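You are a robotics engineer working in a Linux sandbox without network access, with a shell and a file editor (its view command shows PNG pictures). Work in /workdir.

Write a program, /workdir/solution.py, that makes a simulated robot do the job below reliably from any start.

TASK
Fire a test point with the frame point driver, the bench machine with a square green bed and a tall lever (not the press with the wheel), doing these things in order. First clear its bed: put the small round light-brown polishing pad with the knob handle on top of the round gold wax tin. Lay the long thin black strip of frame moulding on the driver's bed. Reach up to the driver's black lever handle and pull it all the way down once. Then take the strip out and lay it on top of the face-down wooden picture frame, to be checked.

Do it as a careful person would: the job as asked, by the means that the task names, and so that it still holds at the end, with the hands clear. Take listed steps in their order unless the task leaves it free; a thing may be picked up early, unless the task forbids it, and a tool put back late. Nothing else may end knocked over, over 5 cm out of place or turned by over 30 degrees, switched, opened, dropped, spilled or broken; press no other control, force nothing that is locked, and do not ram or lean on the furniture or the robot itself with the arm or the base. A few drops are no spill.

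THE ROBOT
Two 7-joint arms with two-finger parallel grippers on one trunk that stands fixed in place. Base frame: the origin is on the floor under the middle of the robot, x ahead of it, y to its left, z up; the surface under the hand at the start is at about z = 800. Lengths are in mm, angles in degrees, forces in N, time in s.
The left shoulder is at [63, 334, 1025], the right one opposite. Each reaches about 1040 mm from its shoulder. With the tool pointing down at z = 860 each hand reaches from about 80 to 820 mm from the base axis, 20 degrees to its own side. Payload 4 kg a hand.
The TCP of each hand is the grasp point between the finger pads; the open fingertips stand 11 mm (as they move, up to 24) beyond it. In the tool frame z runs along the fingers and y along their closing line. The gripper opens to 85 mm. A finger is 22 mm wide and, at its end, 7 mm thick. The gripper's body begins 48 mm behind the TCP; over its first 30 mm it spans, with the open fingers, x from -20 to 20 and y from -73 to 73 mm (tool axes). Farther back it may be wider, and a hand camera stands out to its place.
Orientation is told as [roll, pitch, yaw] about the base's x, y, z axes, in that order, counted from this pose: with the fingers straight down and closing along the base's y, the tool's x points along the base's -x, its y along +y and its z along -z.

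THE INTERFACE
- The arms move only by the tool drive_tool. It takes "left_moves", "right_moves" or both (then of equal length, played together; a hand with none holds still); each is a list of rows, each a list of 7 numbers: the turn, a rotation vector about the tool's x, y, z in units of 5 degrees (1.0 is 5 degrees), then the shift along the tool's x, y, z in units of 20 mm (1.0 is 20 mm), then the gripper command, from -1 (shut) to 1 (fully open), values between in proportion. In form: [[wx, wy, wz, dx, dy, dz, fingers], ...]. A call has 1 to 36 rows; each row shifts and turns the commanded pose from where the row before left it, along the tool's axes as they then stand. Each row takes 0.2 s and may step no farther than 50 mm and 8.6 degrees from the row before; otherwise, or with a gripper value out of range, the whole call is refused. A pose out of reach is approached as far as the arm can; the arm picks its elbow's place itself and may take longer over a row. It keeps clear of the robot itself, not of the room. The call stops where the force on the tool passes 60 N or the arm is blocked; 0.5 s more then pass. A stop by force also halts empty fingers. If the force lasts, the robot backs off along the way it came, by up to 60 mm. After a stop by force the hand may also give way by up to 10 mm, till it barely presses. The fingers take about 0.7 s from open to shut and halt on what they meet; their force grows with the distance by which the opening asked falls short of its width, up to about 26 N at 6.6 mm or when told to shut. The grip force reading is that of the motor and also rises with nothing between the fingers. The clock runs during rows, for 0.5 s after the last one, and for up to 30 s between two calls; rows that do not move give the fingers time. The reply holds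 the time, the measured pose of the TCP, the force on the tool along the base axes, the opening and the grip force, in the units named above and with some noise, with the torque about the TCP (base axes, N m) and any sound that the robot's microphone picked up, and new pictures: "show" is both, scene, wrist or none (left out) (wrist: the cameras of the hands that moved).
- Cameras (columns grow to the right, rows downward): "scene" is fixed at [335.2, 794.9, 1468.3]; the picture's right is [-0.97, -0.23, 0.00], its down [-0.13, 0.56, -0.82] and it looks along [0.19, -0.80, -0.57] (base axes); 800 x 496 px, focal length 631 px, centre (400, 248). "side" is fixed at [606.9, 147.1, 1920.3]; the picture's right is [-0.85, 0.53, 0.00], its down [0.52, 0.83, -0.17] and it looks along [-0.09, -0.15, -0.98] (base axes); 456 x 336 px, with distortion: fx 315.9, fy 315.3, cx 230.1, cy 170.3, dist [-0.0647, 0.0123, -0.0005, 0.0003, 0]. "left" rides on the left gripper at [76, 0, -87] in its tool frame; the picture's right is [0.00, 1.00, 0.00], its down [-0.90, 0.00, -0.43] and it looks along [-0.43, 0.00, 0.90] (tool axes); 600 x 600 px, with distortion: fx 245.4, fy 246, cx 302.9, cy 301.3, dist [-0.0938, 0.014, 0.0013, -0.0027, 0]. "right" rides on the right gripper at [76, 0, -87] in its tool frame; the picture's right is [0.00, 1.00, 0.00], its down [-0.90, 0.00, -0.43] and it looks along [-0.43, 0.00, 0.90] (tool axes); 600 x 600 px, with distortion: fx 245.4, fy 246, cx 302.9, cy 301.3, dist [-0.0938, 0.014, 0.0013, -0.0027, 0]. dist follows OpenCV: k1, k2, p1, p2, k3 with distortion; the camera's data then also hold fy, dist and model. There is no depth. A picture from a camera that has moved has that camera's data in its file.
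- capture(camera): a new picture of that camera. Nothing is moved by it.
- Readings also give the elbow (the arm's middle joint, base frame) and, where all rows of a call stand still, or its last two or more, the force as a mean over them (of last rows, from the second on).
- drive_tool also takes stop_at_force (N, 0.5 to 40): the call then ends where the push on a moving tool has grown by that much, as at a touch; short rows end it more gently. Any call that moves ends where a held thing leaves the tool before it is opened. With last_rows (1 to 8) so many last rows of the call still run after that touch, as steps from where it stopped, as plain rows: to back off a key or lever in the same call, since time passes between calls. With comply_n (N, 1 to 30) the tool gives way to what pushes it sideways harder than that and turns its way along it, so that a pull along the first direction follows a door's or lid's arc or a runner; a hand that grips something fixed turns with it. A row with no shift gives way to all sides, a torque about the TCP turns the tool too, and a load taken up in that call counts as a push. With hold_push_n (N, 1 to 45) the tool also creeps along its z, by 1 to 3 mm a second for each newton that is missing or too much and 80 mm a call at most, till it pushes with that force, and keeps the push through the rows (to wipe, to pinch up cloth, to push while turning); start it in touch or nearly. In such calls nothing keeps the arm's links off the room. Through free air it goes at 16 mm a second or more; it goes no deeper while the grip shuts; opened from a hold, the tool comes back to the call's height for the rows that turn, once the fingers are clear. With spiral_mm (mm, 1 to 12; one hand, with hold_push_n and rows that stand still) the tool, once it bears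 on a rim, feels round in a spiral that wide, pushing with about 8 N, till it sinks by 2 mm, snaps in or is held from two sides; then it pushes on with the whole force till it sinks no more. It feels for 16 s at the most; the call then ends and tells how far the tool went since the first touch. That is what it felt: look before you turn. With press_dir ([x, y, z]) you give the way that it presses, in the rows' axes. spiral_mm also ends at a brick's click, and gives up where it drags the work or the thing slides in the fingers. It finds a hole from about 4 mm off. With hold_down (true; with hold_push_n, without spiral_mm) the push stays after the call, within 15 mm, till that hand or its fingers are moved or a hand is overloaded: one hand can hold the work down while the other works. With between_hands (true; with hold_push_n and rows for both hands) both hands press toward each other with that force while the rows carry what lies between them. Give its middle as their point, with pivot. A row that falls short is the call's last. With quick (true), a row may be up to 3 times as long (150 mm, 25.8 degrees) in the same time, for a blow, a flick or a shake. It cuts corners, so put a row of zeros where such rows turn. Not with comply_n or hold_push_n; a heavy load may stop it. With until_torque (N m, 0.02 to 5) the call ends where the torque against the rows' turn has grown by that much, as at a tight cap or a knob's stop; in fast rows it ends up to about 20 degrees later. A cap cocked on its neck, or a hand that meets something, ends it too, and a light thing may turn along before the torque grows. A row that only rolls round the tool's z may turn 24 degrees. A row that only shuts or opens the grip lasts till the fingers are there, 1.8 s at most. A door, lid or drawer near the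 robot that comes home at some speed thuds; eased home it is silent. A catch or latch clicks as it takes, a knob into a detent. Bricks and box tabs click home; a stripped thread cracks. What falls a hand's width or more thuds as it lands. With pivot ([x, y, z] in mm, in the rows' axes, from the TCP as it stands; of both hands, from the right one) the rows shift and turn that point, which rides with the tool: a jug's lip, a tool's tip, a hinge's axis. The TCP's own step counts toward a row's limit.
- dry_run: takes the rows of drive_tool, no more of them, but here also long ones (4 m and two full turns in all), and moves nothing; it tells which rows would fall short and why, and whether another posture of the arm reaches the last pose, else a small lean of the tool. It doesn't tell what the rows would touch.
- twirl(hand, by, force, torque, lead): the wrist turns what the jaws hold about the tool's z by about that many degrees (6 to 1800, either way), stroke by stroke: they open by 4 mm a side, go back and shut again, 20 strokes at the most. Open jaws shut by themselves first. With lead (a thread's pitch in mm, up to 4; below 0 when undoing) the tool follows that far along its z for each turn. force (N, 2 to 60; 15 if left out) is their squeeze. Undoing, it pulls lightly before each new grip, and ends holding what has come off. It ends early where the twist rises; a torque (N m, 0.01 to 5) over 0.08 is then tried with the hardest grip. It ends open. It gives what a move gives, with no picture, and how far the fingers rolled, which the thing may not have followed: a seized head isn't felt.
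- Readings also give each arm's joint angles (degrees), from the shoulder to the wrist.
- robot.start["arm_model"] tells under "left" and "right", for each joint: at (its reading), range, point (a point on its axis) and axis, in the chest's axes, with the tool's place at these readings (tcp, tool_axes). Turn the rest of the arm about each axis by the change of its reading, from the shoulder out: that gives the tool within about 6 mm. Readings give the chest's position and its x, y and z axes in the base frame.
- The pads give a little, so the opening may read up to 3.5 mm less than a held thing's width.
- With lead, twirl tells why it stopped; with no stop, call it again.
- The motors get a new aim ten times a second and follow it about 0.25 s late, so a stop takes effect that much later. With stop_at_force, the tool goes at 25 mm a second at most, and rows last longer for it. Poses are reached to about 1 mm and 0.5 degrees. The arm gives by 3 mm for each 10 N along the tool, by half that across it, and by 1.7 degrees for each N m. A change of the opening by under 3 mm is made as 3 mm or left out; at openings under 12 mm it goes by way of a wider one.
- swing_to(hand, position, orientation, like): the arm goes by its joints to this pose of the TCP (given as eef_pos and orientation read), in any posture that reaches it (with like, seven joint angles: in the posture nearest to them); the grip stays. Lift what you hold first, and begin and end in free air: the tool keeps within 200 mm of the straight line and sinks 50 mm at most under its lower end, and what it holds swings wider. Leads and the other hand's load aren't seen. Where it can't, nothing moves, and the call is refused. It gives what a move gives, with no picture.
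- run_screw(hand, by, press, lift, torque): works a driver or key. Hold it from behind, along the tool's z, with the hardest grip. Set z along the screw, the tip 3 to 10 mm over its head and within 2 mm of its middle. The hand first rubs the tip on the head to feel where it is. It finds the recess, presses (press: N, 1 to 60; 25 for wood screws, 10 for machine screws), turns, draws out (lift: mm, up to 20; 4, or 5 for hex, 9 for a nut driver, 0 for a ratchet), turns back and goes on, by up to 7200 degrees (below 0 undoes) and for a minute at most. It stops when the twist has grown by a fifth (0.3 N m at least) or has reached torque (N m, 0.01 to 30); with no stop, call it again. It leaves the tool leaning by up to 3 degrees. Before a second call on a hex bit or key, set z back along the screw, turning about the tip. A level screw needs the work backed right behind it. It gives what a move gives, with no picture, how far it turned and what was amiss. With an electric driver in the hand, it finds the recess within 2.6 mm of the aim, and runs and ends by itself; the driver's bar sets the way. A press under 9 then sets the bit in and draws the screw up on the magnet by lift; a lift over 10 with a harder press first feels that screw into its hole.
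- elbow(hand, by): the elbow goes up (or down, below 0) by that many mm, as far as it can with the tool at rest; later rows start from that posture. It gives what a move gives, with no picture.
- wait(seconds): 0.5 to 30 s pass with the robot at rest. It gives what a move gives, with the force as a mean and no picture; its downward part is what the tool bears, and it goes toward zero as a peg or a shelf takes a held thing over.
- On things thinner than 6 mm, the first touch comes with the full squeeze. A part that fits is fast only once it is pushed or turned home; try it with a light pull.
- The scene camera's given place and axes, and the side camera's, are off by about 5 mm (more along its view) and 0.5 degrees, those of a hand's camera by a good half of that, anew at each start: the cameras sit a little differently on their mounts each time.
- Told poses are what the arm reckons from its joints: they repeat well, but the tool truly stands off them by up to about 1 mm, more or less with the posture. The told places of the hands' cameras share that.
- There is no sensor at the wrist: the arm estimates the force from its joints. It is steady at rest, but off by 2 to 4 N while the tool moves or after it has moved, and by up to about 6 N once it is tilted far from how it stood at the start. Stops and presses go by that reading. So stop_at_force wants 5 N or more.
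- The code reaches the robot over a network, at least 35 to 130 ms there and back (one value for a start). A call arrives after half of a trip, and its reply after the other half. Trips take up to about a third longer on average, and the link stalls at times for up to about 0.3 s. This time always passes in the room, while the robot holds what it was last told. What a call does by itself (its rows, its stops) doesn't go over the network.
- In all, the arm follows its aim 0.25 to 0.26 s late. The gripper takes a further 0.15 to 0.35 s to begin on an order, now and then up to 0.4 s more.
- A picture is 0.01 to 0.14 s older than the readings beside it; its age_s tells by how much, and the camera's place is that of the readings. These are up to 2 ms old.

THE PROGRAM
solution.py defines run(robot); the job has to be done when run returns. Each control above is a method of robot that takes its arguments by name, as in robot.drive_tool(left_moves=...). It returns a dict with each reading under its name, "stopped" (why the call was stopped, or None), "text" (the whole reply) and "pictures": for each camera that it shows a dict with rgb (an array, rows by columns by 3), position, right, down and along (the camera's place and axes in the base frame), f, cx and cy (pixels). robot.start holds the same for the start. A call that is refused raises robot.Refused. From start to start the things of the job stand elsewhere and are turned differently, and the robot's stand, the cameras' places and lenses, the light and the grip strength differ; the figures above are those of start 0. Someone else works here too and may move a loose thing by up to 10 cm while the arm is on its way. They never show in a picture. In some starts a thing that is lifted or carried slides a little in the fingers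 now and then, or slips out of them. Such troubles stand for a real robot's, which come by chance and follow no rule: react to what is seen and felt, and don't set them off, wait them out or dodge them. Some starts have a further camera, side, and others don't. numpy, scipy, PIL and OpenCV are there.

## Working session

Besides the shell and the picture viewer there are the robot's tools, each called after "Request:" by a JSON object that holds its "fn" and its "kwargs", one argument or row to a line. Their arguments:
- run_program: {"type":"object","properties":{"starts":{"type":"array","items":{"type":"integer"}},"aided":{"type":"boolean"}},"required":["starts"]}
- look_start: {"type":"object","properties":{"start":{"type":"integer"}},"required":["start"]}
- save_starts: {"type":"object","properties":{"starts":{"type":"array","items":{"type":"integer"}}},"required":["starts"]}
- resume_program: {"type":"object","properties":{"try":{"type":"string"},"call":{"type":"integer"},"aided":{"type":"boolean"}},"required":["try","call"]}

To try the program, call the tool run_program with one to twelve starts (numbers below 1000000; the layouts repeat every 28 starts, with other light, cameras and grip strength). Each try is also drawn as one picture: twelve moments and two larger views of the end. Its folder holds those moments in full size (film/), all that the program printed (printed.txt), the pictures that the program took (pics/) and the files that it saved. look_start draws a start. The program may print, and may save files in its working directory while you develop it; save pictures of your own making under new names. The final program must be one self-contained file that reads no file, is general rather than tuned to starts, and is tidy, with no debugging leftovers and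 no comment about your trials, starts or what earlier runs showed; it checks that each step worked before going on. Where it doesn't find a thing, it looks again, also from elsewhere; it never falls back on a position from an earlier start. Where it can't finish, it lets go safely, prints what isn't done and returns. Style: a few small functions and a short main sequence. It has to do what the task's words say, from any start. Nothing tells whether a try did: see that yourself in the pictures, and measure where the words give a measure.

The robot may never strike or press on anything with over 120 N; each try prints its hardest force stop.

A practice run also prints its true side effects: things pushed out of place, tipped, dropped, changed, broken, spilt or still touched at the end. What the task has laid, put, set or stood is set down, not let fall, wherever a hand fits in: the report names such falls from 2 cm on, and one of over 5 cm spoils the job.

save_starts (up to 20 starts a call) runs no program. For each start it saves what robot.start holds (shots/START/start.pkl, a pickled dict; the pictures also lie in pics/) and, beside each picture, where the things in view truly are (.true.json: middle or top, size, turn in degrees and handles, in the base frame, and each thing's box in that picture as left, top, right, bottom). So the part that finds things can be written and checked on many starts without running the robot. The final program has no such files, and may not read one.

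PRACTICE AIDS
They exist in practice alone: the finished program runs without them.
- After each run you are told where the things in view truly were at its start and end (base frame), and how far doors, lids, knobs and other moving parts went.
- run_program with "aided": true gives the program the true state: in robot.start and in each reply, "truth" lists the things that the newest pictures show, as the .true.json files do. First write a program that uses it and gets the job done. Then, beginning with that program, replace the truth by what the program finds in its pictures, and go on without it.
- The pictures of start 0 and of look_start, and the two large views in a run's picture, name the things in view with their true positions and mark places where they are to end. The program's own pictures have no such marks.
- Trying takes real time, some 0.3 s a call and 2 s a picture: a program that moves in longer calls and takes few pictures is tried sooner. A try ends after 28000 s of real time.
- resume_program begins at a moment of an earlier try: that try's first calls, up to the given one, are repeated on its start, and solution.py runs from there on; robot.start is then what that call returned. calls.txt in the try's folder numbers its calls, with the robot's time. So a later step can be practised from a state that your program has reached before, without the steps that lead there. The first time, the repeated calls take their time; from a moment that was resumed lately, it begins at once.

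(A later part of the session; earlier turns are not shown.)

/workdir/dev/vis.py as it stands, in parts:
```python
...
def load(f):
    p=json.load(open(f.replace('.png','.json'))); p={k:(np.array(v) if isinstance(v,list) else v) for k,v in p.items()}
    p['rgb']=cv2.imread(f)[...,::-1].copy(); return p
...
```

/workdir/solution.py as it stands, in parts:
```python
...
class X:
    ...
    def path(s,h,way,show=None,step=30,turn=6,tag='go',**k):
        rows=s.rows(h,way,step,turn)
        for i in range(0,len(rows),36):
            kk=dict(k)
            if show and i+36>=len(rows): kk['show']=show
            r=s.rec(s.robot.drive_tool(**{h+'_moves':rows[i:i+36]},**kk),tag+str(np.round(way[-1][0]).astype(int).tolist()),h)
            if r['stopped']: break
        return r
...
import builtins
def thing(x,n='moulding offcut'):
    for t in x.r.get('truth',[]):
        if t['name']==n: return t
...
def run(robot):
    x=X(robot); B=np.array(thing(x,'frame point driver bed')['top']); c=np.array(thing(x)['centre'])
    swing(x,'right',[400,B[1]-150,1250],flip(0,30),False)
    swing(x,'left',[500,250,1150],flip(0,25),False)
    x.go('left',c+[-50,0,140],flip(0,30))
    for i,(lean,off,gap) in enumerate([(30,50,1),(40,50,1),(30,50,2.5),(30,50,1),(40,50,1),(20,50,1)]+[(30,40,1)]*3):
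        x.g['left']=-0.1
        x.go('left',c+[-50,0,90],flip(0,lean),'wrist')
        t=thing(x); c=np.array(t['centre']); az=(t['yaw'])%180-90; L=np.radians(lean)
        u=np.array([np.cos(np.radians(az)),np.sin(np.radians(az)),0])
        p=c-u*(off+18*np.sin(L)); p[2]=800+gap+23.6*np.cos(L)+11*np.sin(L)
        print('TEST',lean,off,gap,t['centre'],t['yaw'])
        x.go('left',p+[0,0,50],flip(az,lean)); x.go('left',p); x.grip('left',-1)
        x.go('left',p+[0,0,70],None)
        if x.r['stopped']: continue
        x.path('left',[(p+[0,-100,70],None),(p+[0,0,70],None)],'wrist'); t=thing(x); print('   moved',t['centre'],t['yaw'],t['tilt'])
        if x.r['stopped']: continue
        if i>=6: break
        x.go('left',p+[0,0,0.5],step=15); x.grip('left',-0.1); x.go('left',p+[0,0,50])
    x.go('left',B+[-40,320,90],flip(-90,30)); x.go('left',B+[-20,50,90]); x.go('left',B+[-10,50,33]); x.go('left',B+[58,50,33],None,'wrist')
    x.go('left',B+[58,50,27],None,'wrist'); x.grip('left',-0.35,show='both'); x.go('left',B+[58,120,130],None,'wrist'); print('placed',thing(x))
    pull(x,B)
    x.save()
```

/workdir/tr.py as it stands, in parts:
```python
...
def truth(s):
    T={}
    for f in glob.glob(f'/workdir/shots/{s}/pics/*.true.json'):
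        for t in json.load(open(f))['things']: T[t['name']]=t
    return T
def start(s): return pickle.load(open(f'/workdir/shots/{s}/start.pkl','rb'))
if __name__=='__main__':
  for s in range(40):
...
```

```bash
mkdir -p /workdir/src && cd /workdir/src && df -h /workdir | tail -1 && cat > a_head.py <<'E'
"""Fire a test point with the frame point driver.

The hand cameras find the things; every motion is rehearsed on a model of the arm before it is
made; every step is checked and, if need be, done again. Lengths in mm, angles in degrees.
"""
from collections import namedtuple

import cv2
import numpy as np
from scipy.spatial.transform import Rotation

HANDS = {"left": 1, "right": -1}
X, Y, Z = np.eye(3)
BENCH = 800.0               # height of the bench top
CLUTTER = BENCH + 35        # top of books and the like
MACHINES = BENCH + 315      # top of the other bench machines
HIGH = BENCH + 420          # the tool is in free air from here up
WORK_ROOM = 230             # how far round the things of the job no other machine stands

# The driver. Its frame lies in the middle of the bed's top, with x toward the column.
BED = np.array([270.0, 240.0, 22.0])
DRIVER_PARTS = [((0, 0, -11), BED), ((72, 0, 5.5), (8, 230, 11)),       # bed, fence
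                ((50, 0, 57), (50, 44, 52)), ((100, 0, 42), (50, 50, 84))]  # head, column
PIVOT, LEVER_LENGTH, LEVER_REST, LEVER_TRAVEL = np.array([85.0, 0, 89]), 210.0, 18.0, 62.0
HANDLE_LENGTH, HANDLE_WIDTH = 90.0, 23.0
UNDER_RAM, BEFORE_RAM = 37.0, -20.0     # x of the strip for firing, and clear of the head

# The loose things. Their frames lie in the middle of their undersides.
STRIP = np.array([297.0, 22.0, 16.0])
FRAME = np.array([200.0, 160.0, 16.0])
TIN_RADIUS, TIN_HEIGHT = 45.0, 16.0
PAD_RADIUS, KNOB_RADIUS, KNOB_HEIGHT = 25.0, 14.0, 46.0

FINGER_TIP, FINGER_WIDTH, FULL_GAP = 23.6, 22.0, 85.0


class Trouble(Exception):
    """A step did not go as it should."""


# ---------------------------------------------------------------- poses (4 x 4 matrices)

def pose(at=(0, 0, 0), heading=0.0, pitch=0.0):
    result = np.eye(4)
    result[:3, :3] = Rotation.from_euler("yz", [-pitch, heading], degrees=True).as_matrix()
    result[:3, 3] = at
    return result


def tool_pose(at, heading, lean):
    """Fingers down and leaning toward the heading, the camera on the side that they lean to."""
    return pose(at, heading, lean) @ np.diag([1.0, -1, -1, 1])


def shifted(start, by):
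    result = start.copy()
    result[:3, 3] += by
    return result


def backed(tool, by):
    return shifted(tool, -by * tool[:3, 2])


def carried(frame, points):
    return np.asarray(points, float) @ np.swapaxes(frame[..., :3, :3], -1, -2) + frame[..., None, :3, 3]


def place_of(frame):
    return frame[..., :3, 3]


def heading_of(frame):
    return np.degrees(np.arctan2(frame[1, 0], frame[0, 0]))


def apart(a, b):
    return np.linalg.norm(place_of(a) - place_of(b), axis=-1)


def wrapped(angle, period=360.0):
    return (angle + period / 2) % period - period / 2


def turn_between(a, b):
    return Rotation.from_matrix(np.swapaxes(a[..., :3, :3], -1, -2) @ b[..., :3, :3]).as_rotvec()


def steps_between(a, b, length, angle):
    """Poses from a (left out) to b, at most that length and angle apart."""
    turn = turn_between(a, b)
    turned = np.degrees(np.linalg.norm(turn, axis=-1))
    count = int(np.ceil(max(np.max(apart(a, b)) / length, np.max(turned) / angle, 1)))
    for part in np.arange(1, count + 1) / count:
        step = a + part * (b - a)
        step[..., :3, :3] = a[..., :3, :3] @ Rotation.from_rotvec(part * turn).as_matrix()
        yield step


def distance_to_segment(points, a, b):
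    along = np.clip((points - a) @ (b - a) / max((b - a) @ (b - a), 1e-9), 0, 1)
    return np.linalg.norm(points - a - along[..., None] * (b - a), axis=-1)


def distance_to_box(points, middle, size):
    beyond = np.abs(points - middle) - np.asarray(size) / 2
    return np.linalg.norm(np.maximum(beyond, 0), axis=-1) + np.minimum(beyond.max(-1), 0)


def lever_pose(driver, pulled):
    """The handle's middle, with z along the lever and y along the handle."""
    return driver @ pose(PIVOT, 0, LEVER_REST + pulled) @ pose(LEVER_LENGTH * Z)


E
cat > b_arm.py <<'E'
# ---------------------------------------------------------------- the arms

class Arm:
    """One arm: its model, its readings and its moves."""

    UPPER_ARM = [(0.4, 55), (0.6, 55), (0.8, 58), (1.0, 72)]            # share of its length, radius
    FOREARM = [(0.2, 55), (0.4, 48), (0.6, 50), (0.8, 54), (1.0, 60)]
    HAND = np.array([[0, 0, -260, 50], [0, 0, -210, 45], [0, 0, -165, 47], [0, 0, -115, 42],
                     [0, 0, -78, 36], [55, 0, -165, 38], [76, 0, -102, 34], [0, 45, -62, 25],
                     [0, -45, -62, 25], [0, 26, -25, 17], [0, -26, -25, 17]], float)

    def __init__(self, robot, name):
        self.robot, self.name, self.side = robot, name, HANDS[name]
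        model = robot.start["arm_model"][name]
        chest = pose(robot.start["chest position"])
        chest[:3, :3] = np.transpose(robot.start["chest axes"])
        self.zero, self.limits = np.radians(model["at"]), np.radians(model["range"])
        self.points = carried(chest, model["point"])
        self.axes = model["axis"] @ chest[:3, :3].T
        self.axes /= np.linalg.norm(self.axes, axis=1, keepdims=True)
        self.tool = chest @ pose(model["tcp"])
        self.tool[:3, :3] = chest[:3, :3] @ np.transpose(model["tool_axes"])
        self.opening, self.holding = FULL_GAP, False
        self.read(robot.start)
        self.aim = self.at
        self.home = tool_pose([300, 260 * self.side, HIGH + 50], 0, 25)
        self.rest = self.posture_for(self.home)

    def read(self, reply):
        self.at = pose(reply[self.name + "_eef_pos"])
        turned = Rotation.from_euler("xyz", reply[self.name + "_orientation"], degrees=True)
        self.at[:3, :3] = turned.as_matrix() @ np.diag([-1.0, 1, -1])
        self.joints = np.radians(reply[self.name + "_joint angles"])
        self.gap = reply[self.name + "_finger_gap"]
        self.force = np.array(reply[self.name + "_contact_force"])

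    def forward(self, joints):
        """Tool poses, joint places and joint axes for many postures at once."""
        link, points, axes = np.tile(np.eye(4), (len(joints), 1, 1)), [], []
        for point, axis, angle in zip(self.points, self.axes, (joints - self.zero).T):
            points.append(link[:, :3, :3] @ point + place_of(link))
            axes.append(link[:, :3, :3] @ axis)
            link[:, :3, :3] = link[:, :3, :3] @ Rotation.from_rotvec(np.outer(angle, axis)).as_matrix()
            link[:, :3, 3] = points[-1] - link[:, :3, :3] @ point
        return link @ self.tool, np.stack(points, 1), np.stack(axes, 1)

    def solve(self, joints, goals, rounds):
        """Brings the postures to the goals by the least joint motion, as the robot does."""
        for _ in range(rounds):
            tool, points, axes = self.forward(joints)
            turn = (tool[:, :3, :3] @ turn_between(tool, goals)[..., None])[..., 0]
            error = np.hstack([(place_of(goals) - place_of(tool)) / 300, turn])
            rates = np.concatenate([np.cross(axes, place_of(tool)[:, None] - points) / 300, axes], 2)
            normal = np.swapaxes(rates, 1, 2) @ rates + 1e-3 * np.eye(6)
            step = (rates @ np.linalg.solve(normal, error[..., None]))[..., 0]
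            step /= np.maximum(1, np.abs(step).max(1, keepdims=True) / 0.4)
            joints = np.clip(joints + step, *self.limits.T)
        return joints

    def posture_for(self, goal):
        """The posture with the elbow up and the wrist unwound."""
        return self.solve(np.radians([[0, 0, 0, 80, 0, 80, 0]]), goal[None], 30)[0]

    def balls(self, joints):
        """Tool poses, and the arm as balls: their middles and radii."""
        tool, points, _ = self.forward(joints)
        shoulder, elbow, wrist = points[:, 1], points[:, 3], points[:, 5]
        links = [shoulder + part * (elbow - shoulder) for part, _ in self.UPPER_ARM]
        links += [elbow + part * (wrist - elbow) for part, _ in self.FOREARM]
        middles = np.concatenate([np.stack(links, 1), carried(tool, self.HAND[:, :3])], 1)
        return tool, middles, np.r_[[r for _, r in self.UPPER_ARM + self.FOREARM], self.HAND[:, 3]]

    def drive(self, way, step=30.0, **options):
        """Moves through the poses; returns why the move was stopped, if it was."""
        rows, last = [], self.aim
        fingers = 2 * self.opening / FULL_GAP - 1
        for goal in way:
            for following in steps_between(last, goal, step, 6.0):
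                shift = last[:3, :3].T @ (place_of(following) - place_of(last))
                rows.append(np.r_[np.degrees(turn_between(last, following)) / 5, shift / 20, fingers].tolist())
                last = following
        for first in range(0, len(rows), 36):
            reply = self.robot.drive_tool(**{self.name + "_moves": rows[first:first + 36]}, **options)
            self.read(reply)
            stopped = reply["stopped"] or ("out of reach" if "out of reach" in reply["text"] else None)
            if stopped:
                break
        self.aim = self.at if stopped else last
        if self.holding and (self.gap < 8 or "left the tool" in (stopped or "")):
            self.holding = False
            raise Trouble("the thing slipped out of the fingers")
        return stopped

    def move(self, *way):
        stopped = self.drive(way, 20.0 if self.holding else 30.0)
        if stopped:
            raise Trouble(f"the {self.name} arm did not get through: {stopped}")

    def feel(self, goal, step=2.0, force=7.0):
        """Creeps toward the goal; tells whether the tool met something."""
        return bool(self.drive([goal], step, stop_at_force=force))

    def set_fingers(self, opening):
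        self.opening, self.holding = opening, False
        self.drive([self.aim])

    def swing(self, goal, posture):
        turned = Rotation.from_matrix(goal[:3, :3] @ np.diag([-1.0, 1, -1]))
        self.read(self.robot.swing_to(hand=self.name, position=place_of(goal).tolist(),
                                      orientation=turned.as_euler("xyz", degrees=True).tolist(),
                                      like=np.degrees(posture).tolist()))
        self.aim = self.at
        if apart(self.at, goal) > 10:
            raise Trouble(f"the {self.name} arm did not swing to its place")


E
cat > d_plan.py <<'E'
# ---------------------------------------------------------------- planning

Plan = namedtuple("Plan", "way load cost choice")   # tool poses, balls held (tool frame), dislike, details


def clearance(cell, arm, joints, load, lever):
    """How far the arm and its load stay from everything, for many postures at once."""
    tool, middles, radii = arm.balls(joints)
    to_driver = np.linalg.inv(cell.driver)
    own = carried(to_driver, middles)
    gaps = [distance_to_box(own, *part) - radii for part in DRIVER_PARTS[2:]]
    handle = lever_pose(np.eye(4), 0)
    lever_gap = np.minimum(distance_to_segment(own, PIVOT, place_of(handle)) - 7, distance_to_segment(
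        own, *carried(handle, [-HANDLE_LENGTH / 2 * Y, HANDLE_LENGTH / 2 * Y])) - HANDLE_WIDTH / 2)
    if lever:
        gaps.append(lever_gap - radii)
    gaps.append((middles[..., 2] - CLUTTER - radii)[:, :-2] + 15)
    from_work = np.min([distance_to_segment(own[..., :2], np.zeros(2), spot[:2])
                        for spot in carried(to_driver, cell.work_spots)], 0)
    gaps.append(np.max([WORK_ROOM - from_work, middles[..., 2] - MACHINES, -WORK_ROOM - own[..., 0]], 0) - radii)
    gaps.append(np.linalg.norm(middles[..., :2], axis=-1) - 70 - radii)
    other = cell.other(arm)
    _, others, other_radii = other.balls(other.joints[None])
    gaps += [np.linalg.norm(middles - middle, axis=-1) - radius - radii - 20
             for middle, radius in list(zip(others[0], other_radii))[::2]]
    if load is not None:
        held = carried(to_driver, carried(tool, load[..., :3]))
        gaps += [distance_to_box(held, *part) - load[..., 3] for part in DRIVER_PARTS]
    return tool, np.min([gap.min(1) for gap in gaps], 0)


def rehearse(cell, arm, plans, joints, held=(), lever=True):
    """What each plan costs when begun in its posture; infinite if it can't be done.

    held: the legs of the way on which the load has to stay clear of the driver, too.
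    """
    ways, loads = np.array([plan.way for plan in plans]), np.array([plan.load for plan in plans])
    cost, alive = np.array([plan.cost for plan in plans], float), np.arange(len(plans))
    allowed = np.minimum(0, clearance(cell, arm, joints, None, lever)[1] - 3)
    for leg in range(1, ways.shape[1]):
        worst = np.zeros(len(alive))
        for goals in steps_between(ways[alive, leg - 1], ways[alive, leg], 35.0, 10.0):
            before, joints = joints, arm.solve(joints, goals, 2)
            tool, gap = clearance(cell, arm, joints, loads[alive] if leg in held else None, lever)
            spare = np.degrees(np.minimum(joints - arm.limits[:, 0], arm.limits[:, 1] - joints).min(1))
            spare = np.minimum(spare, np.degrees(joints[:, 3]) - 15)
            bad = (gap < allowed[alive]) | (spare < 1) | (apart(tool, goals) > 3)
            bad |= np.abs(joints - before).max(1) > 0.5
            dislike = np.maximum(0, 1 - gap / 40) ** 2 * 10 + np.maximum(0, 1 - spare / 15) ** 2 * 5
            worst = np.maximum(worst, np.where(bad, np.inf, dislike))
        cost[alive] += worst
        alive, joints = alive[np.isfinite(worst)], joints[np.isfinite(worst)]
        if not len(alive):
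            break
    return cost


def choose(cell, propose, arms=None, count=500, **conditions):
    """The best of many proposed plans that begin in free air: its arm, itself, its first posture."""
    best = (np.inf,)
    for _ in range(4):
        for arm in arms or cell.arms:
            plans = [propose(arm) for _ in range(count)]
            firsts = np.array([plan.way[0] for plan in plans])
            seeds = arm.rest + cell.random.normal(0, [0.6, 0.2, 0.6, 0.2, 0.7, 0.3, 0.7], (count, 7))
            postures = arm.solve(seeds, firsts, 15)
            cost = rehearse(cell, arm, plans, postures, **conditions)
            cost += 0.2 * np.linalg.norm(postures - arm.rest, axis=1)
            for part in (0.25, 0.5, 0.75, 1.0):
                between = arm.joints + part * (postures - arm.joints)
                cost[clearance(cell, arm, between, None, True)[1] < 25] = np.inf
            pick = np.argmin(cost)
            if cost[pick] < best[0]:
                best = (cost[pick], arm, plans[pick], postures[pick])
        if best[0] < 12:
            break
    if len(best) == 1:
        raise Trouble("no clear way was found")
    return best[1:]


def choose_from_here(cell, arm, plans, **conditions):
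    """The best of plans that begin where the arm stands."""
    cost = rehearse(cell, arm, plans, np.tile(arm.joints, (len(plans), 1)), **conditions)
    if not np.isfinite(cost.min()):
        raise Trouble("no clear way was found")
    return plans[np.argmin(cost)]


def above(cell, tool):
    """A pose in free air from which the tool may come down to this one."""
    x, y, _ = place_of(tool) - cell.random.uniform(0, 200) * tool[:3, 2] + cell.random.normal(0, 40, 3)
    return shifted(tool, [np.clip(x, 300, cell.random.uniform(400, 600)), y, HIGH] - place_of(tool))


def withdraw(cell, arm):
    """Takes an empty hand up into free air and back to its home."""
    def propose():
        clear = shifted(backed(arm.aim, cell.random.uniform(0, 140)), cell.random.uniform(0, 100) * Z)
        top = above(cell, clear)
        if cell.random.random() < 0.5:
            top = tool_pose(place_of(top), cell.random.uniform(-60, 60), cell.random.uniform(20, 50))
        return Plan([arm.aim, clear, top], (), 0.002 * apart(clear, top), None)

    if place_of(arm.at)[2] < HIGH - 20:
        arm.move(*choose_from_here(cell, arm, [propose() for _ in range(300)]).way[1:])
    if apart(arm.at, arm.home) > 5 or arm.opening < FULL_GAP:
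        arm.set_fingers(FULL_GAP)
        arm.swing(arm.home, arm.rest)


E
```

```text
/dev/vda        252G  1.9G   80G   3% /
```

```bash
cd /workdir/src && cat > e_job.py <<'E'
# ---------------------------------------------------------------- picking up and setting down

CARRY = BENCH + 50          # height of a carried thing's underside
PAD_LOAD = np.array([[0, 0, 10, PAD_RADIUS]])
STRIP_LOAD = np.array([[x, 0, 8, 12] for x in np.linspace(-140, 140, 13)])


def level(at, heading=0.0, height=CARRY):
    return pose([at[0], at[1], height], heading)


def in_hand(grip, load):
    return np.c_[carried(np.linalg.inv(grip), load[:, :3]), load[:, 3]]


def plan_transfer(cell, seen, load, grips, routes):
    """Chooses an arm and a grip with which the thing can go the whole of some route."""
    def propose(arm):
        grip, dislike = grips()
        route = routes()
        grasp = seen @ grip
        lookout = backed(grasp, 100)
        way = [above(cell, lookout), lookout, grasp] + [stop @ grip for stop in route(seen)]
        return Plan(way, in_hand(grip, load), dislike + effort(way[2:]), (grip, route))

    return choose(cell, propose, held=CARRYING_LEGS)


def effort(way):
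    return sum(0.004 * apart(a, b) + 0.7 * np.linalg.norm(turn_between(a, b)) for a, b in zip(way, way[1:]))


def approach(cell, arm, plan, posture, thing, seen):
    """Brings the hand over the thing and looks again; returns where the thing is."""
    arm.swing(plan.way[0], posture)
    arm.move(plan.way[1])
    now = look_again(cell, thing, seen, arm)
    if apart(now, seen) > 20 or np.degrees(np.linalg.norm(turn_between(now, seen))) > 12:
        raise Trouble(f"the {thing.name} has moved")
    return now


def close_on(arm, thing, narrowest, widest):
    arm.set_fingers(0.0)
    if not narrowest < arm.gap < widest:
        raise Trouble(f"the fingers missed the {thing.name}")
    arm.holding = True


def plan_route(cell, arm, grip, load, routes, known):
    """The best way on from here, for the grip as it came out."""
    held = arm.aim @ np.linalg.inv(grip)
    ways = [[arm.aim] + [stop @ grip for stop in route(held)] for route in [known] + [routes() for _ in range(300)]]
    plans = [Plan(way, in_hand(grip, load), effort(way), None) for way in ways]
    return choose_from_here(cell, arm, plans, held=[leg - 2 for leg in CARRYING_LEGS]).way[1:]


def lower(arm, goal):
    """Lowers the tool to the goal, by feel, till what it holds or its fingertips stand."""
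    if arm.feel(shifted(goal, 8 * Z), step=5.0) or arm.feel(shifted(goal, -10 * Z)):
        return place_of(arm.at)[2] - place_of(goal)[2]
    raise Trouble("nothing was felt under the hand")


def let_go(arm, wider):
    arm.set_fingers(arm.gap + wider)
    arm.move(backed(arm.aim, 45))


def make_safe(cell):
    """Sets down whatever is held and clears the hands."""
    for arm in cell.arms:
        if arm.holding:
            arm.feel(shifted(arm.aim, -80 * Z), step=3.0)
        if arm.opening < arm.gap or arm.gap < 30:
            arm.set_fingers(min(FULL_GAP, arm.gap + 9))
        withdraw(cell, arm)


# ---------------------------------------------------------------- the pad

def pad_grips(cell):
    def grips():
        lean = cell.random.uniform(15, 60)
        return tool_pose(KNOB_HEIGHT * Z, cell.random.uniform(-110, 110), lean), 0.04 * lean
    return grips


def pad_routes(cell, tin):
    """Routes to the tin: straight, or round either side of the driver's head."""
    def routes():
        turn, shares = cell.random.uniform(-90, 90), np.sort(cell.random.uniform(-0.2, 1.2, 2)).clip(0, 1)
        aside = cell.random.choice([-1, 1]) * cell.random.uniform(90, 190)
        gates = carried(cell.driver, [[cell.random.uniform(-90, 20), aside, 0],
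                                      [cell.random.uniform(120, 220), aside, 0]])
        skipped = cell.random.integers(0, 3)

        def route(pad):
            heading, start, end = heading_of(pad), place_of(pad), place_of(tin)
            first, second = [start if gate < skipped else gates[gate] for gate in (0, 1)]
            short = end + 80 * (second - end) / max(80, np.linalg.norm(second - end))
            return [level(start, heading), level(first, heading + shares[0] * turn),
                    level(second, heading + shares[1] * turn), level(short, heading + turn),
                    level(end, heading + turn), pose(end + TIN_HEIGHT * Z, heading + turn)]
        return route
    return routes


def pad_is_on_tin(pad, tin):
    off = place_of(pad) - place_of(tin)
    return pad[2, 2] > 0.9 and np.hypot(*off[:2]) < TIN_RADIUS - PAD_RADIUS - 2 and off[2] > TIN_HEIGHT / 2


def clear_bed(cell):
    pad, tin = survey(cell, PAD, TIN)
    arm, plan, posture = plan_transfer(cell, pad, PAD_LOAD, pad_grips(cell), pad_routes(cell, tin))
    grip, route = plan.choice
    grasp = approach(cell, arm, plan, posture, PAD, pad) @ grip
    arm.set_fingers(60.0)
    arm.move(backed(grasp, 45))
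    if arm.feel(grasp, step=5.0):
        raise Trouble("the fingers met something beside the pad")
    close_on(arm, PAD, 18, 34)
    way = plan_route(cell, arm, grip, PAD_LOAD, pad_routes(cell, tin), route)
    arm.move(way[0])
    arm.move(*way[1:-2])
    set_on(cell, arm, TIN, tin, way[-1])
    let_go(arm, 25)
    withdraw(cell, arm)
    if not pad_is_on_tin(*survey(cell, PAD, TIN)):
        raise Trouble("the pad is not on the tin")


def set_on(cell, arm, support, seen, goal):
    """Sets what is held on a loose thing, following that thing if it has been moved."""
    for last_look in (False, True, True, True):
        now = look_again(cell, support, seen, arm)
        if last_look and apart(now, seen) < 8:
            break
        shift = (place_of(now) - place_of(seen)) * [1, 1, 0]
        seen, goal = now, shifted(goal, shift)
        over = shifted(goal, (CARRY - BENCH - 16) * Z)
        choose_from_here(cell, arm, [Plan([arm.aim, over, goal], (), 0, None)])
        arm.move(over)
    lower(arm, goal)


# ---------------------------------------------------------------- the strip

def strip_opening(cell, grasp):
    """How far the fingers may open round the strip without meeting the fence."""
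    for opening in (38.0, 34.0, 30.0):
        fingers = [[x, side * (opening / 2 + y), FINGER_TIP - 6]
                   for x in (-11, 11) for y in (0, 4, 8, 12.5) for side in (-1, 1)]
        own = carried(np.linalg.inv(cell.driver) @ grasp, fingers) * [1, 1, 0]
        if distance_to_box(own, *DRIVER_PARTS[1]).min() > 1:
            return opening
    return None


def strip_grips(cell, strip):
    """Grips with the fingers across the strip, as low as they go, a little short of its middle."""
    def grips():
        lean = cell.random.uniform(15, 45)
        short = cell.random.uniform(30, 75) if cell.random.random() < 0.8 else cell.random.uniform(0, 136)
        lowest = FINGER_TIP * np.cos(np.radians(lean)) + FINGER_WIDTH / 2 * np.sin(np.radians(lean))
        grip = pose(heading=cell.random.choice([0, 180])) @ tool_pose(
            [-short - 18 * np.sin(np.radians(lean)), 0, lowest + 1], 0, lean)
        blocked = strip_opening(cell, strip @ grip) is None
        return grip, np.inf if blocked else 0.1 * lean + 0.03 * abs(short - 45)
    return grips


def out_from_head(cell, strip):
    """Where the strip has to be slid to before it can be lifted."""
    own = carried(np.linalg.inv(cell.driver) @ strip, STRIP_LOAD[:, :3])
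    under = own[(np.abs(own[:, 1]) < 45) & (own[:, 0] < 75), 0]
    return shifted(strip, 3 * Z - np.max(under - BEFORE_RAM, initial=0) * cell.driver[:3, 0])


def strip_routes(cell, goals):
    """Routes by way of a place where the strip can be turned; goals() gives their last two stops."""
    def routes():
        landing, end = goals()
        share, turned = cell.random.uniform(0, 1), cell.random.uniform(0, 1.5)
        aside = cell.random.normal(0, 50, 3)

        def route(strip):
            out = out_from_head(cell, strip)
            start, heading = place_of(out), heading_of(out)
            turn = wrapped(heading_of(landing) - heading)
            via = start + share * (place_of(landing) - start) + aside * np.sin(np.pi * share)
            return [out, level(start, heading, max(CARRY, start[2] + 20)), level(via, heading + min(turned, 1) * turn),
                    level(place_of(landing), heading + turn), landing, end]
        return route
    return routes


def fetch_strip(cell, strip, goals):
    """Picks the strip up and brings it over its goal; returns the arm and the last two tool poses."""
    routes = strip_routes(cell, goals)
    arm, plan, posture = plan_transfer(cell, strip, STRIP_LOAD, strip_grips(cell, strip), routes)
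    grip, route = plan.choice
    now = approach(cell, arm, plan, posture, MOULDING, strip)
    grasp = now @ grip
    arm.set_fingers(strip_opening(cell, grasp) or 30.0)
    arm.move(backed(grasp, 30))
    arm.move(shifted(grasp, 20 * Z))
    if lower(arm, grasp) > 4:
        raise Trouble("the fingers met something beside the strip")
    arm.move(shifted(arm.aim, 1.5 * Z))
    close_on(arm, MOULDING, 12, 27)
    way = plan_route(cell, arm, grip, STRIP_LOAD, routes, route)
    arm.move(shifted(arm.aim, 3 * Z), way[0])
    arm.move(way[1])
    arm.move(way[2], way[3])
    return arm, way[4], way[5]


def strip_is_under_ram(cell, strip):
    own = np.linalg.inv(cell.driver) @ strip
    x, y, z = place_of(own)
    return abs(x - UNDER_RAM) < 12 and abs(y) < 45 and abs(z) < 8 and abs(wrapped(heading_of(own) - 90, 180)) < 10


def load_strip(cell):
    def goals():
        across = cell.random.choice([-90, 90])
        return cell.driver @ pose(BEFORE_RAM * X, across), cell.driver @ pose(UNDER_RAM * X, across)

    strip, = survey(cell, MOULDING)
    arm, landing, end = fetch_strip(cell, strip, goals)
    end = shifted(end, lower(arm, landing) * Z)
    arm.move(shifted(arm.aim, 4 * Z))
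    if arm.feel(shifted(end, 4 * Z), step=5.0):
        raise Trouble("the strip would not go under the ram")
    arm.feel(shifted(end, -4 * Z))
    let_go(arm, 7)
    withdraw(cell, arm)
    if not strip_is_under_ram(cell, *survey(cell, MOULDING)):
        raise Trouble("the strip is not under the ram")


def strip_is_on_frame(strip, frame):
    x, y, z = place_of(np.linalg.inv(frame) @ strip)
    return abs(x) < 45 and abs(y) < 35 and abs(z - FRAME[2]) < 8 and abs(strip[2, 0]) < 0.06


def unload_strip(cell):
    def goals():
        while True:
            goal = frame @ pose(FRAME[2] * Z, cell.random.uniform(0, 360))
            own = carried(np.linalg.inv(cell.driver) @ goal, STRIP_LOAD[:, :3])
            if distance_to_box(own, *DRIVER_PARTS[0]).min() > cell.random.uniform(0, 400) ** 0.5 + 25:
                return goal, goal

    strip, frame = survey(cell, MOULDING, PICTURE_FRAME)
    arm, landing, _ = fetch_strip(cell, strip, goals)
    set_on(cell, arm, PICTURE_FRAME, frame, landing)
    let_go(arm, 14)
    withdraw(cell, arm)
    if not strip_is_on_frame(*survey(cell, MOULDING, PICTURE_FRAME)):
        raise Trouble("the strip is not on the frame")


# ---------------------------------------------------------------- the lever

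def lever_angle(cell, arm, grip):
    """How far the lever is pulled, going by the hand that holds it."""
    x, _, z = place_of(np.linalg.inv(cell.driver) @ arm.at @ np.linalg.inv(grip)) - PIVOT
    return np.degrees(np.arctan2(-x, z)) - LEVER_REST


def lever_arc(cell, grip, start, end):
    count = int(abs(end - start) // 5) + 2
    return [lever_pose(cell.driver, angle) @ grip for angle in np.linspace(start, end, count)[1:]]


def pull_lever(cell):
    """The fingers close along the handle's path, so that one of them pushes it all the way."""
    def propose(arm):
        lean = cell.random.uniform(25, 80)
        grip = pose(heading=cell.random.choice([-90, 90])) @ tool_pose([-27, 0, 0], 0, lean)
        grip = grip @ pose(-5 * Z, cell.random.choice([0, 0, 180]))
        grasp = lever_pose(cell.driver, 0) @ grip
        way = [above(cell, backed(grasp, 90)), backed(grasp, 90), grasp]
        return Plan(way + lever_arc(cell, grip, 0, LEVER_TRAVEL + 6), (), 0.03 * abs(lean - 60), grip)

    arm, plan, posture = choose(cell, propose, count=200, lever=2)
    grip = plan.choice
    arm.swing(plan.way[0], posture)
    arm.move(plan.way[1])
    arm.set_fingers(55.0)
    if arm.feel(plan.way[2], step=5.0):
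        raise Trouble("the fingers met something beside the handle")
    close_on(arm, LEVER, HANDLE_WIDTH - 4, HANDLE_WIDTH + 5)
    arm.set_fingers(arm.gap + 4)
    asked = LEVER_TRAVEL - 8
    stopped = arm.drive(lever_arc(cell, grip, 0, asked), 12.0)
    while not stopped and asked < LEVER_TRAVEL + 12 and lever_angle(cell, arm, grip) < LEVER_TRAVEL - 4:
        asked += 2
        stopped = arm.drive([lever_pose(cell.driver, asked) @ grip], 4.0)
    at_stop = not stopped and arm.drive(lever_arc(cell, grip, asked, asked + 9), 2.5, stop_at_force=12)
    reached = lever_angle(cell, arm, grip)
    trace('lever', asked, reached, at_stop, arm.force)
    arm.drive(lever_arc(cell, grip, reached, 0), 15.0)
    let_go(arm, 25)
    withdraw(cell, arm)
    if not at_stop or reached < LEVER_TRAVEL - 2.5:
        raise Trouble("the lever did not come down to its stop")


# ---------------------------------------------------------------- the job

class Cell:
    """The robot and what it knows of the bench."""

    def __init__(self, robot):
        self.robot, self.random = robot, np.random.default_rng(0)
        self.arms = [Arm(robot, name) for name in HANDS]
        self.driver, self.work_spots = None, []

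    def other(self, arm):
        return self.arms[1 - self.arms.index(arm)]


def find_things(cell):
    for arm in cell.arms:
        arm.move(shifted(arm.aim, max(0, HIGH - place_of(arm.aim)[2]) * Z))
        arm.swing(arm.home, arm.rest)
    cell.driver, = survey(cell, DRIVER)
    survey(cell, TIN, MOULDING, PICTURE_FRAME)


def attempt(cell, step, tries=8):
    for _ in range(tries):
        try:
            step(cell)
            return True
        except (Trouble, cell.robot.Refused) as trouble:
            print(f"{step.__name__}: {trouble}")
        make_safe(cell)
    return False


def run(robot):
    cell = Cell(robot)
    steps = [find_things, clear_bed, load_strip, pull_lever, unload_strip]
    for done, step in enumerate(steps):
        if not attempt(cell, step):
            print("Not done:", ", ".join(left.__name__.replace("_", " ") for left in steps[done:]))
            return
    print("Done.")
E
python3 - <<'E'
import re
s=open('/workdir/src/d_plan.py').read()
s=s.replace("held=(), lever=True):","held=(), lever=np.inf):").replace("""    held: the legs of the way on which the load has to stay clear of the driver, too.
""","""    held: the legs of the way on which the load has to stay clear of the driver, too.
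    lever: the leg from which on the lever is no obstacle, but the thing to be taken.
""")
s=s.replace("clearance(cell, arm, joints, None, lever)[1] - 3","clearance(cell, arm, joints, None, True)[1] - 3").replace("else None, lever)","else None, leg < lever)")
s=s.replace("Plan = namedtuple","CARRYING_LEGS = (4, 5, 6)\nPlan = namedtuple")
open('/workdir/src/d_plan.py','w').write(s)
E
cat > c_truth.py <<'E'
Thing = namedtuple("Thing", "name")
PAD, TIN, MOULDING, PICTURE_FRAME, DRIVER, LEVER = map(Thing, ["polishing pad", "wax tin", "moulding offcut", "face-down frame", "frame point driver bed", "lever"])
def true_pose(thing):
    t = TRUTH[thing.name]
    if thing is DRIVER: return pose(t['top'], t['yaw'] + 90) @ pose(16 * X)
    at = [*t['centre'][:2], t['foot_top_z'][0]]
    if thing is MOULDING: return pose(at, wrapped(t['yaw'] - 90, 180))
    if thing is PICTURE_FRAME: return pose(at, t['yaw'])
    if thing is PAD and t['tilt'] > 20: raise SystemError('pad tipped')
    return pose(at)
def survey(cell, *things):
    for arm in cell.arms: cell.robot.capture(camera=arm.name)
    out = [true_pose(t) for t in things]
    for t, p in zip(things, out):
        cell.work_spots += list(carried(p, [[-150, 0, 0], [150, 0, 0]])) if t is MOULDING else [place_of(p)]
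    return out
def look_again(cell, thing, seen, arm):
    for a in cell.arms: cell.robot.capture(camera=a.name)
    p = true_pose(thing)
    if abs(wrapped(heading_of(p) - heading_of(seen))) > 90: p = p @ pose(heading=180)
    return p

E
cat > z_dev.py <<'E'


import pickle, sys, time, traceback
TRUTH = {}; LOG = open('log.txt', 'w'); SHOTS = []
def trace(*a): print(*a, file=LOG, flush=True)
class Spy:
    def __init__(s, robot):
        s.robot, s.start, s.Refused, s.state = robot, robot.start, robot.Refused, dict(robot.start); s.note(robot.start)
    def note(s, r):
        for t in r.get('truth', []): TRUTH[t['name']] = t
    def __getattr__(s, name):
        def call(**k):
            r = getattr(s.robot, name)(**k); s.note(r)
            who = '>'.join(f.name for f in traceback.extract_stack()[:-1] if f.filename == __file__ and f.name not in ('run', 'attempt', 'drive', 'real_run', '<listcomp>'))
            if name == 'capture':
                p = dict(r['pictures'][k['camera']]); p['rgb'] = cv2.imencode('.png', p['rgb'])[1]
                SHOTS.append(dict(who=who, camera=k['camera'], pic=p, truth=dict(TRUTH), fresh=[t['name'] for t in r.get('truth', [])],
                                  state={a: b for a, b in s.state.items() if a not in ('pictures', 'truth', 'text')}))
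                trace('shot', len(SHOTS) - 1, who, k['camera'])
            else:
                s.state.update(r); h = k.get('hand') or ('left' if 'left_moves' in k else 'right')
                trace(r['time_s'], who, h, r[h + '_eef_pos'], r[h + '_orientation'], 'q', [int(v) for v in r[h + '_joint angles']], 'F', r[h + '_contact_force'], 'gap', r[h + '_finger_gap'], (r['stopped'] or '')[:75], [l for l in r['text'].split('\n') if 'heard' in l or 'reach' in l] or '')
            return r
        return call
real_run = run
def run(robot):
    try: real_run(Spy(robot))
    finally:
        pickle.dump(dict(start={k: v for k, v in robot.start.items() if k != 'pictures'}, shots=SHOTS), open('shots.pkl', 'wb')); LOG.close()
E
cat a_head.py b_arm.py c_truth.py d_plan.py e_job.py z_dev.py > ../solution.py
cat > /workdir/dev/fake.py <<'E'
"""Kinematic stand-in for the robot: checks plans offline."""
import sys,time,os,numpy as np,importlib.util
sys.path.insert(0,'/workdir'); from tr import start,truth
os.chdir('/tmp')
src=''.join(open('/workdir/src/'+f).read() for f in ['a_head.py','b_arm.py','c_truth.py','d_plan.py','e_job.py'])
M=type(sys)('M'); M.TRUTH={}; M.trace=lambda *a:None; exec(compile(src,'sol','exec'),M.__dict__)
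class Refused(Exception): pass
class Fake:
    Refused=Refused
    def __init__(s,n,moves={}):
        s.start=start(n); M.TRUTH.clear(); M.TRUTH.update(truth(n))
        for k,(dx,dy,da) in moves.items(): t=M.TRUTH[k]; t['centre'][0]+=dx; t['centre'][1]+=dy; t['yaw']+=da
        s.A={h:M.Arm(s,h) for h in M.HANDS}; s.q={h:a.joints for h,a in s.A.items()}; s.gap={h:85 for h in s.A}; s.aim={h:a.at for h,a in s.A.items()}; s.held=None; s.worst=[]
    def reply(s,stopped=None):
        r={'stopped':stopped,'text':''}
        for h,a in s.A.items():
            T=a.forward(s.q[h][None])[0][0]
            r.update({h+'_eef_pos':T[:3,3],h+'_orientation':M.Rotation.from_matrix(T[:3,:3]@np.diag([-1.,1,-1])).as_euler('xyz',degrees=True),h+'_joint angles':np.degrees(s.q[h]),h+'_finger_gap':s.gap[h],h+'_contact_force':[0,0,0]})
        return r
    def capture(s,camera): return {}
    def swing_to(s,hand,position,orientation,like):
        s.q[hand]=np.radians(like); s.aim[hand]=s.A[hand].forward(s.q[hand][None])[0][0]; return s.reply()
    def drive_tool(s,stop_at_force=None,**k):
        (n,rows),=k.items(); h=n.split('_')[0]; a=s.A[h]; who=[f.name for f in __import__('traceback').extract_stack()]
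        stop=None
        if stop_at_force and abs(rows[0][5])+abs(rows[0][3])+abs(rows[0][4])>0 and np.linalg.norm(rows[0][3:6])<=0.126 and ('lower' in who or 'load_strip' in who or 'pull_lever' in who):
            stop='touch'; rows=rows[:len(rows)*4//9 if 'pull_lever' not in who else len(rows)//3+1]
        for r in rows:
            assert np.linalg.norm(r[:3])*5<=8.6 and np.linalg.norm(r[3:6])*20<=50 and -1<=r[6]<=1
            D=np.eye(4); D[:3,:3]=M.Rotation.from_rotvec(np.radians(5*np.array(r[:3]))).as_matrix(); D[:3,3]=20*np.array(r[3:6])
            s.aim[h]=s.aim[h]@D; s.q[h]=a.solve(s.q[h][None],s.aim[h][None],4)[0]
        if M.apart(a.forward(s.q[h][None])[0][0],s.aim[h])>4: stop='short'
        g=(r[6]+1)*42.5
        name='polishing pad' if 'clear_bed' in who else 'moulding offcut' if 'pull_lever' not in who else None
        if g==0 and s.gap[h]>24.5 and name and 'close_on' in who:
            s.held=(name,np.linalg.inv(s.aim[h])@M.true_pose(M.Thing(name) if 0 else (M.PAD if name[0]=='p' else M.MOULDING)))
        if g>0 and s.held:
            P=s.aim[h]@s.held[1]; t=M.TRUTH[s.held[0]]; t['centre']=P[:3,3].tolist(); t['foot_top_z']=[P[2,3],0]; t['yaw']=M.heading_of(P)+90; s.held=None
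        s.gap[h]=max(g,23)
        return s.reply(stop)
def show(f):
    def g(cell,*a,**k):
        t=time.process_time(); out=f(cell,*a,**k)
        arm,plan,post=out; cost=M.rehearse(cell,arm,[plan],post[None],**{x:y for x,y in k.items() if x in('held','lever')})[0]
        T=[plan.way[2],plan.way[-1]]
        print('  ',arm.name,'cost %.1f (base %.1f)'%(cost,plan.cost),'lean %.0f'%np.degrees(np.arccos(-T[0][2,2])),'head',[int(np.degrees(np.arctan2(x[1,2],x[0,2]))) for x in T],'grip',plan.choice[0][:3,3].round() if isinstance(plan.choice,tuple) else '','q0',np.degrees(post).astype(int),'%.1fs'%(time.process_time()-t))
        return out
    return g
M.choose=show(M.choose)
if __name__=='__main__':
    for n in map(int,sys.argv[1:]):
        print('start',n,truth(n)['frame point driver bed']['top']); M.run(Fake(n))
E
cd /workdir/dev; time python3 fake.py 0 15 8 27
```

```text
start 0 [519.0, -120.0, 822.0]
   left cost 41.9 (base 4.3) lean 34 head [-81, -18] grip [ 0.  0. 46.] q0 [ 37  14  12  68 -31  78  57] 4.3s
   left cost 11.9 (base 6.3) lean 23 head [0, -89] grip [-82.   0.  27.] q0 [ 29 -10  16  88   8  79 -12] 2.6s
   left cost 11.0 (base 0.4) lean 73 head [-84, -72] grip  q0 [ 15  19  27  93 -81  91 -48] 1.7s
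   left cost 14.1 (base 6.4) lean 20 head [-90, -135] grip [133.  -0.  27.] q0 [ 13  23  -9  47 -15 100  64] 5.2s
Done.
start 15 [569.0, -320.0, 822.0]
clear_bed: no clear way was found
clear_bed: no clear way was found
clear_bed: no clear way was found
   right cost 34.6 (base 4.3) lean 39 head [-82, -37] grip [ 0.  0. 46.] q0 [  35   23   -2   57   38  115 -108] 4.8s
   right cost 14.7 (base 6.7) lean 30 head [0, -89] grip [-72.   0.  27.] q0 [ 50  36   4  30  19  92 -43] 6.6s
   left cost 18.8 (base 0.6) lean 80 head [-86, -79] grip  q0 [  7  20 -28 101 -92  47 -41] 2.0s
unload_strip: no clear way was found
   left cost 40.7 (base 7.4) lean 44 head [-89, -126] grip [-86.   0.  26.] q0 [ 34  31  40  52 -64  96  79] 5.4s
Done.
start 8 [419.0, -220.0, 822.0]
clear_bed: no clear way was found
clear_bed: no clear way was found
clear_bed: no clear way was found
clear_bed: no clear way was found
clear_bed: no clear way was found
clear_bed: no clear way was found
clear_bed: no clear way was found
clear_bed: no clear way was found
Not done: clear bed, load strip, pull lever, unload strip
start 27 [469.0, -320.0, 822.0]
   right cost 24.1 (base 4.3) lean 28 head [-53, -11] grip [ 0.  0. 46.] q0 [ 60 -21  18  96  35 104 -88] 4.2s
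   right cost 41.6 (base 6.7) lean 32 head [0, -89] grip [-45.   0.  27.] q0 [ 39  19 -38  64  42  90 -71] 5.1s
   left cost 11.3 (base 0.6) lean 79 head [-86, -78] grip  q0 [  8  16   0 102 -85  74 -44] 1.2s
   left cost 28.4 (base 5.3) lean 29 head [-90, -132] grip [63. -0. 27.] q0 [ 36  45  46  15 -66 109  53] 4.6s
Done.
real	1m50.359s
user	1m49.156s
sys	0m1.316s
```

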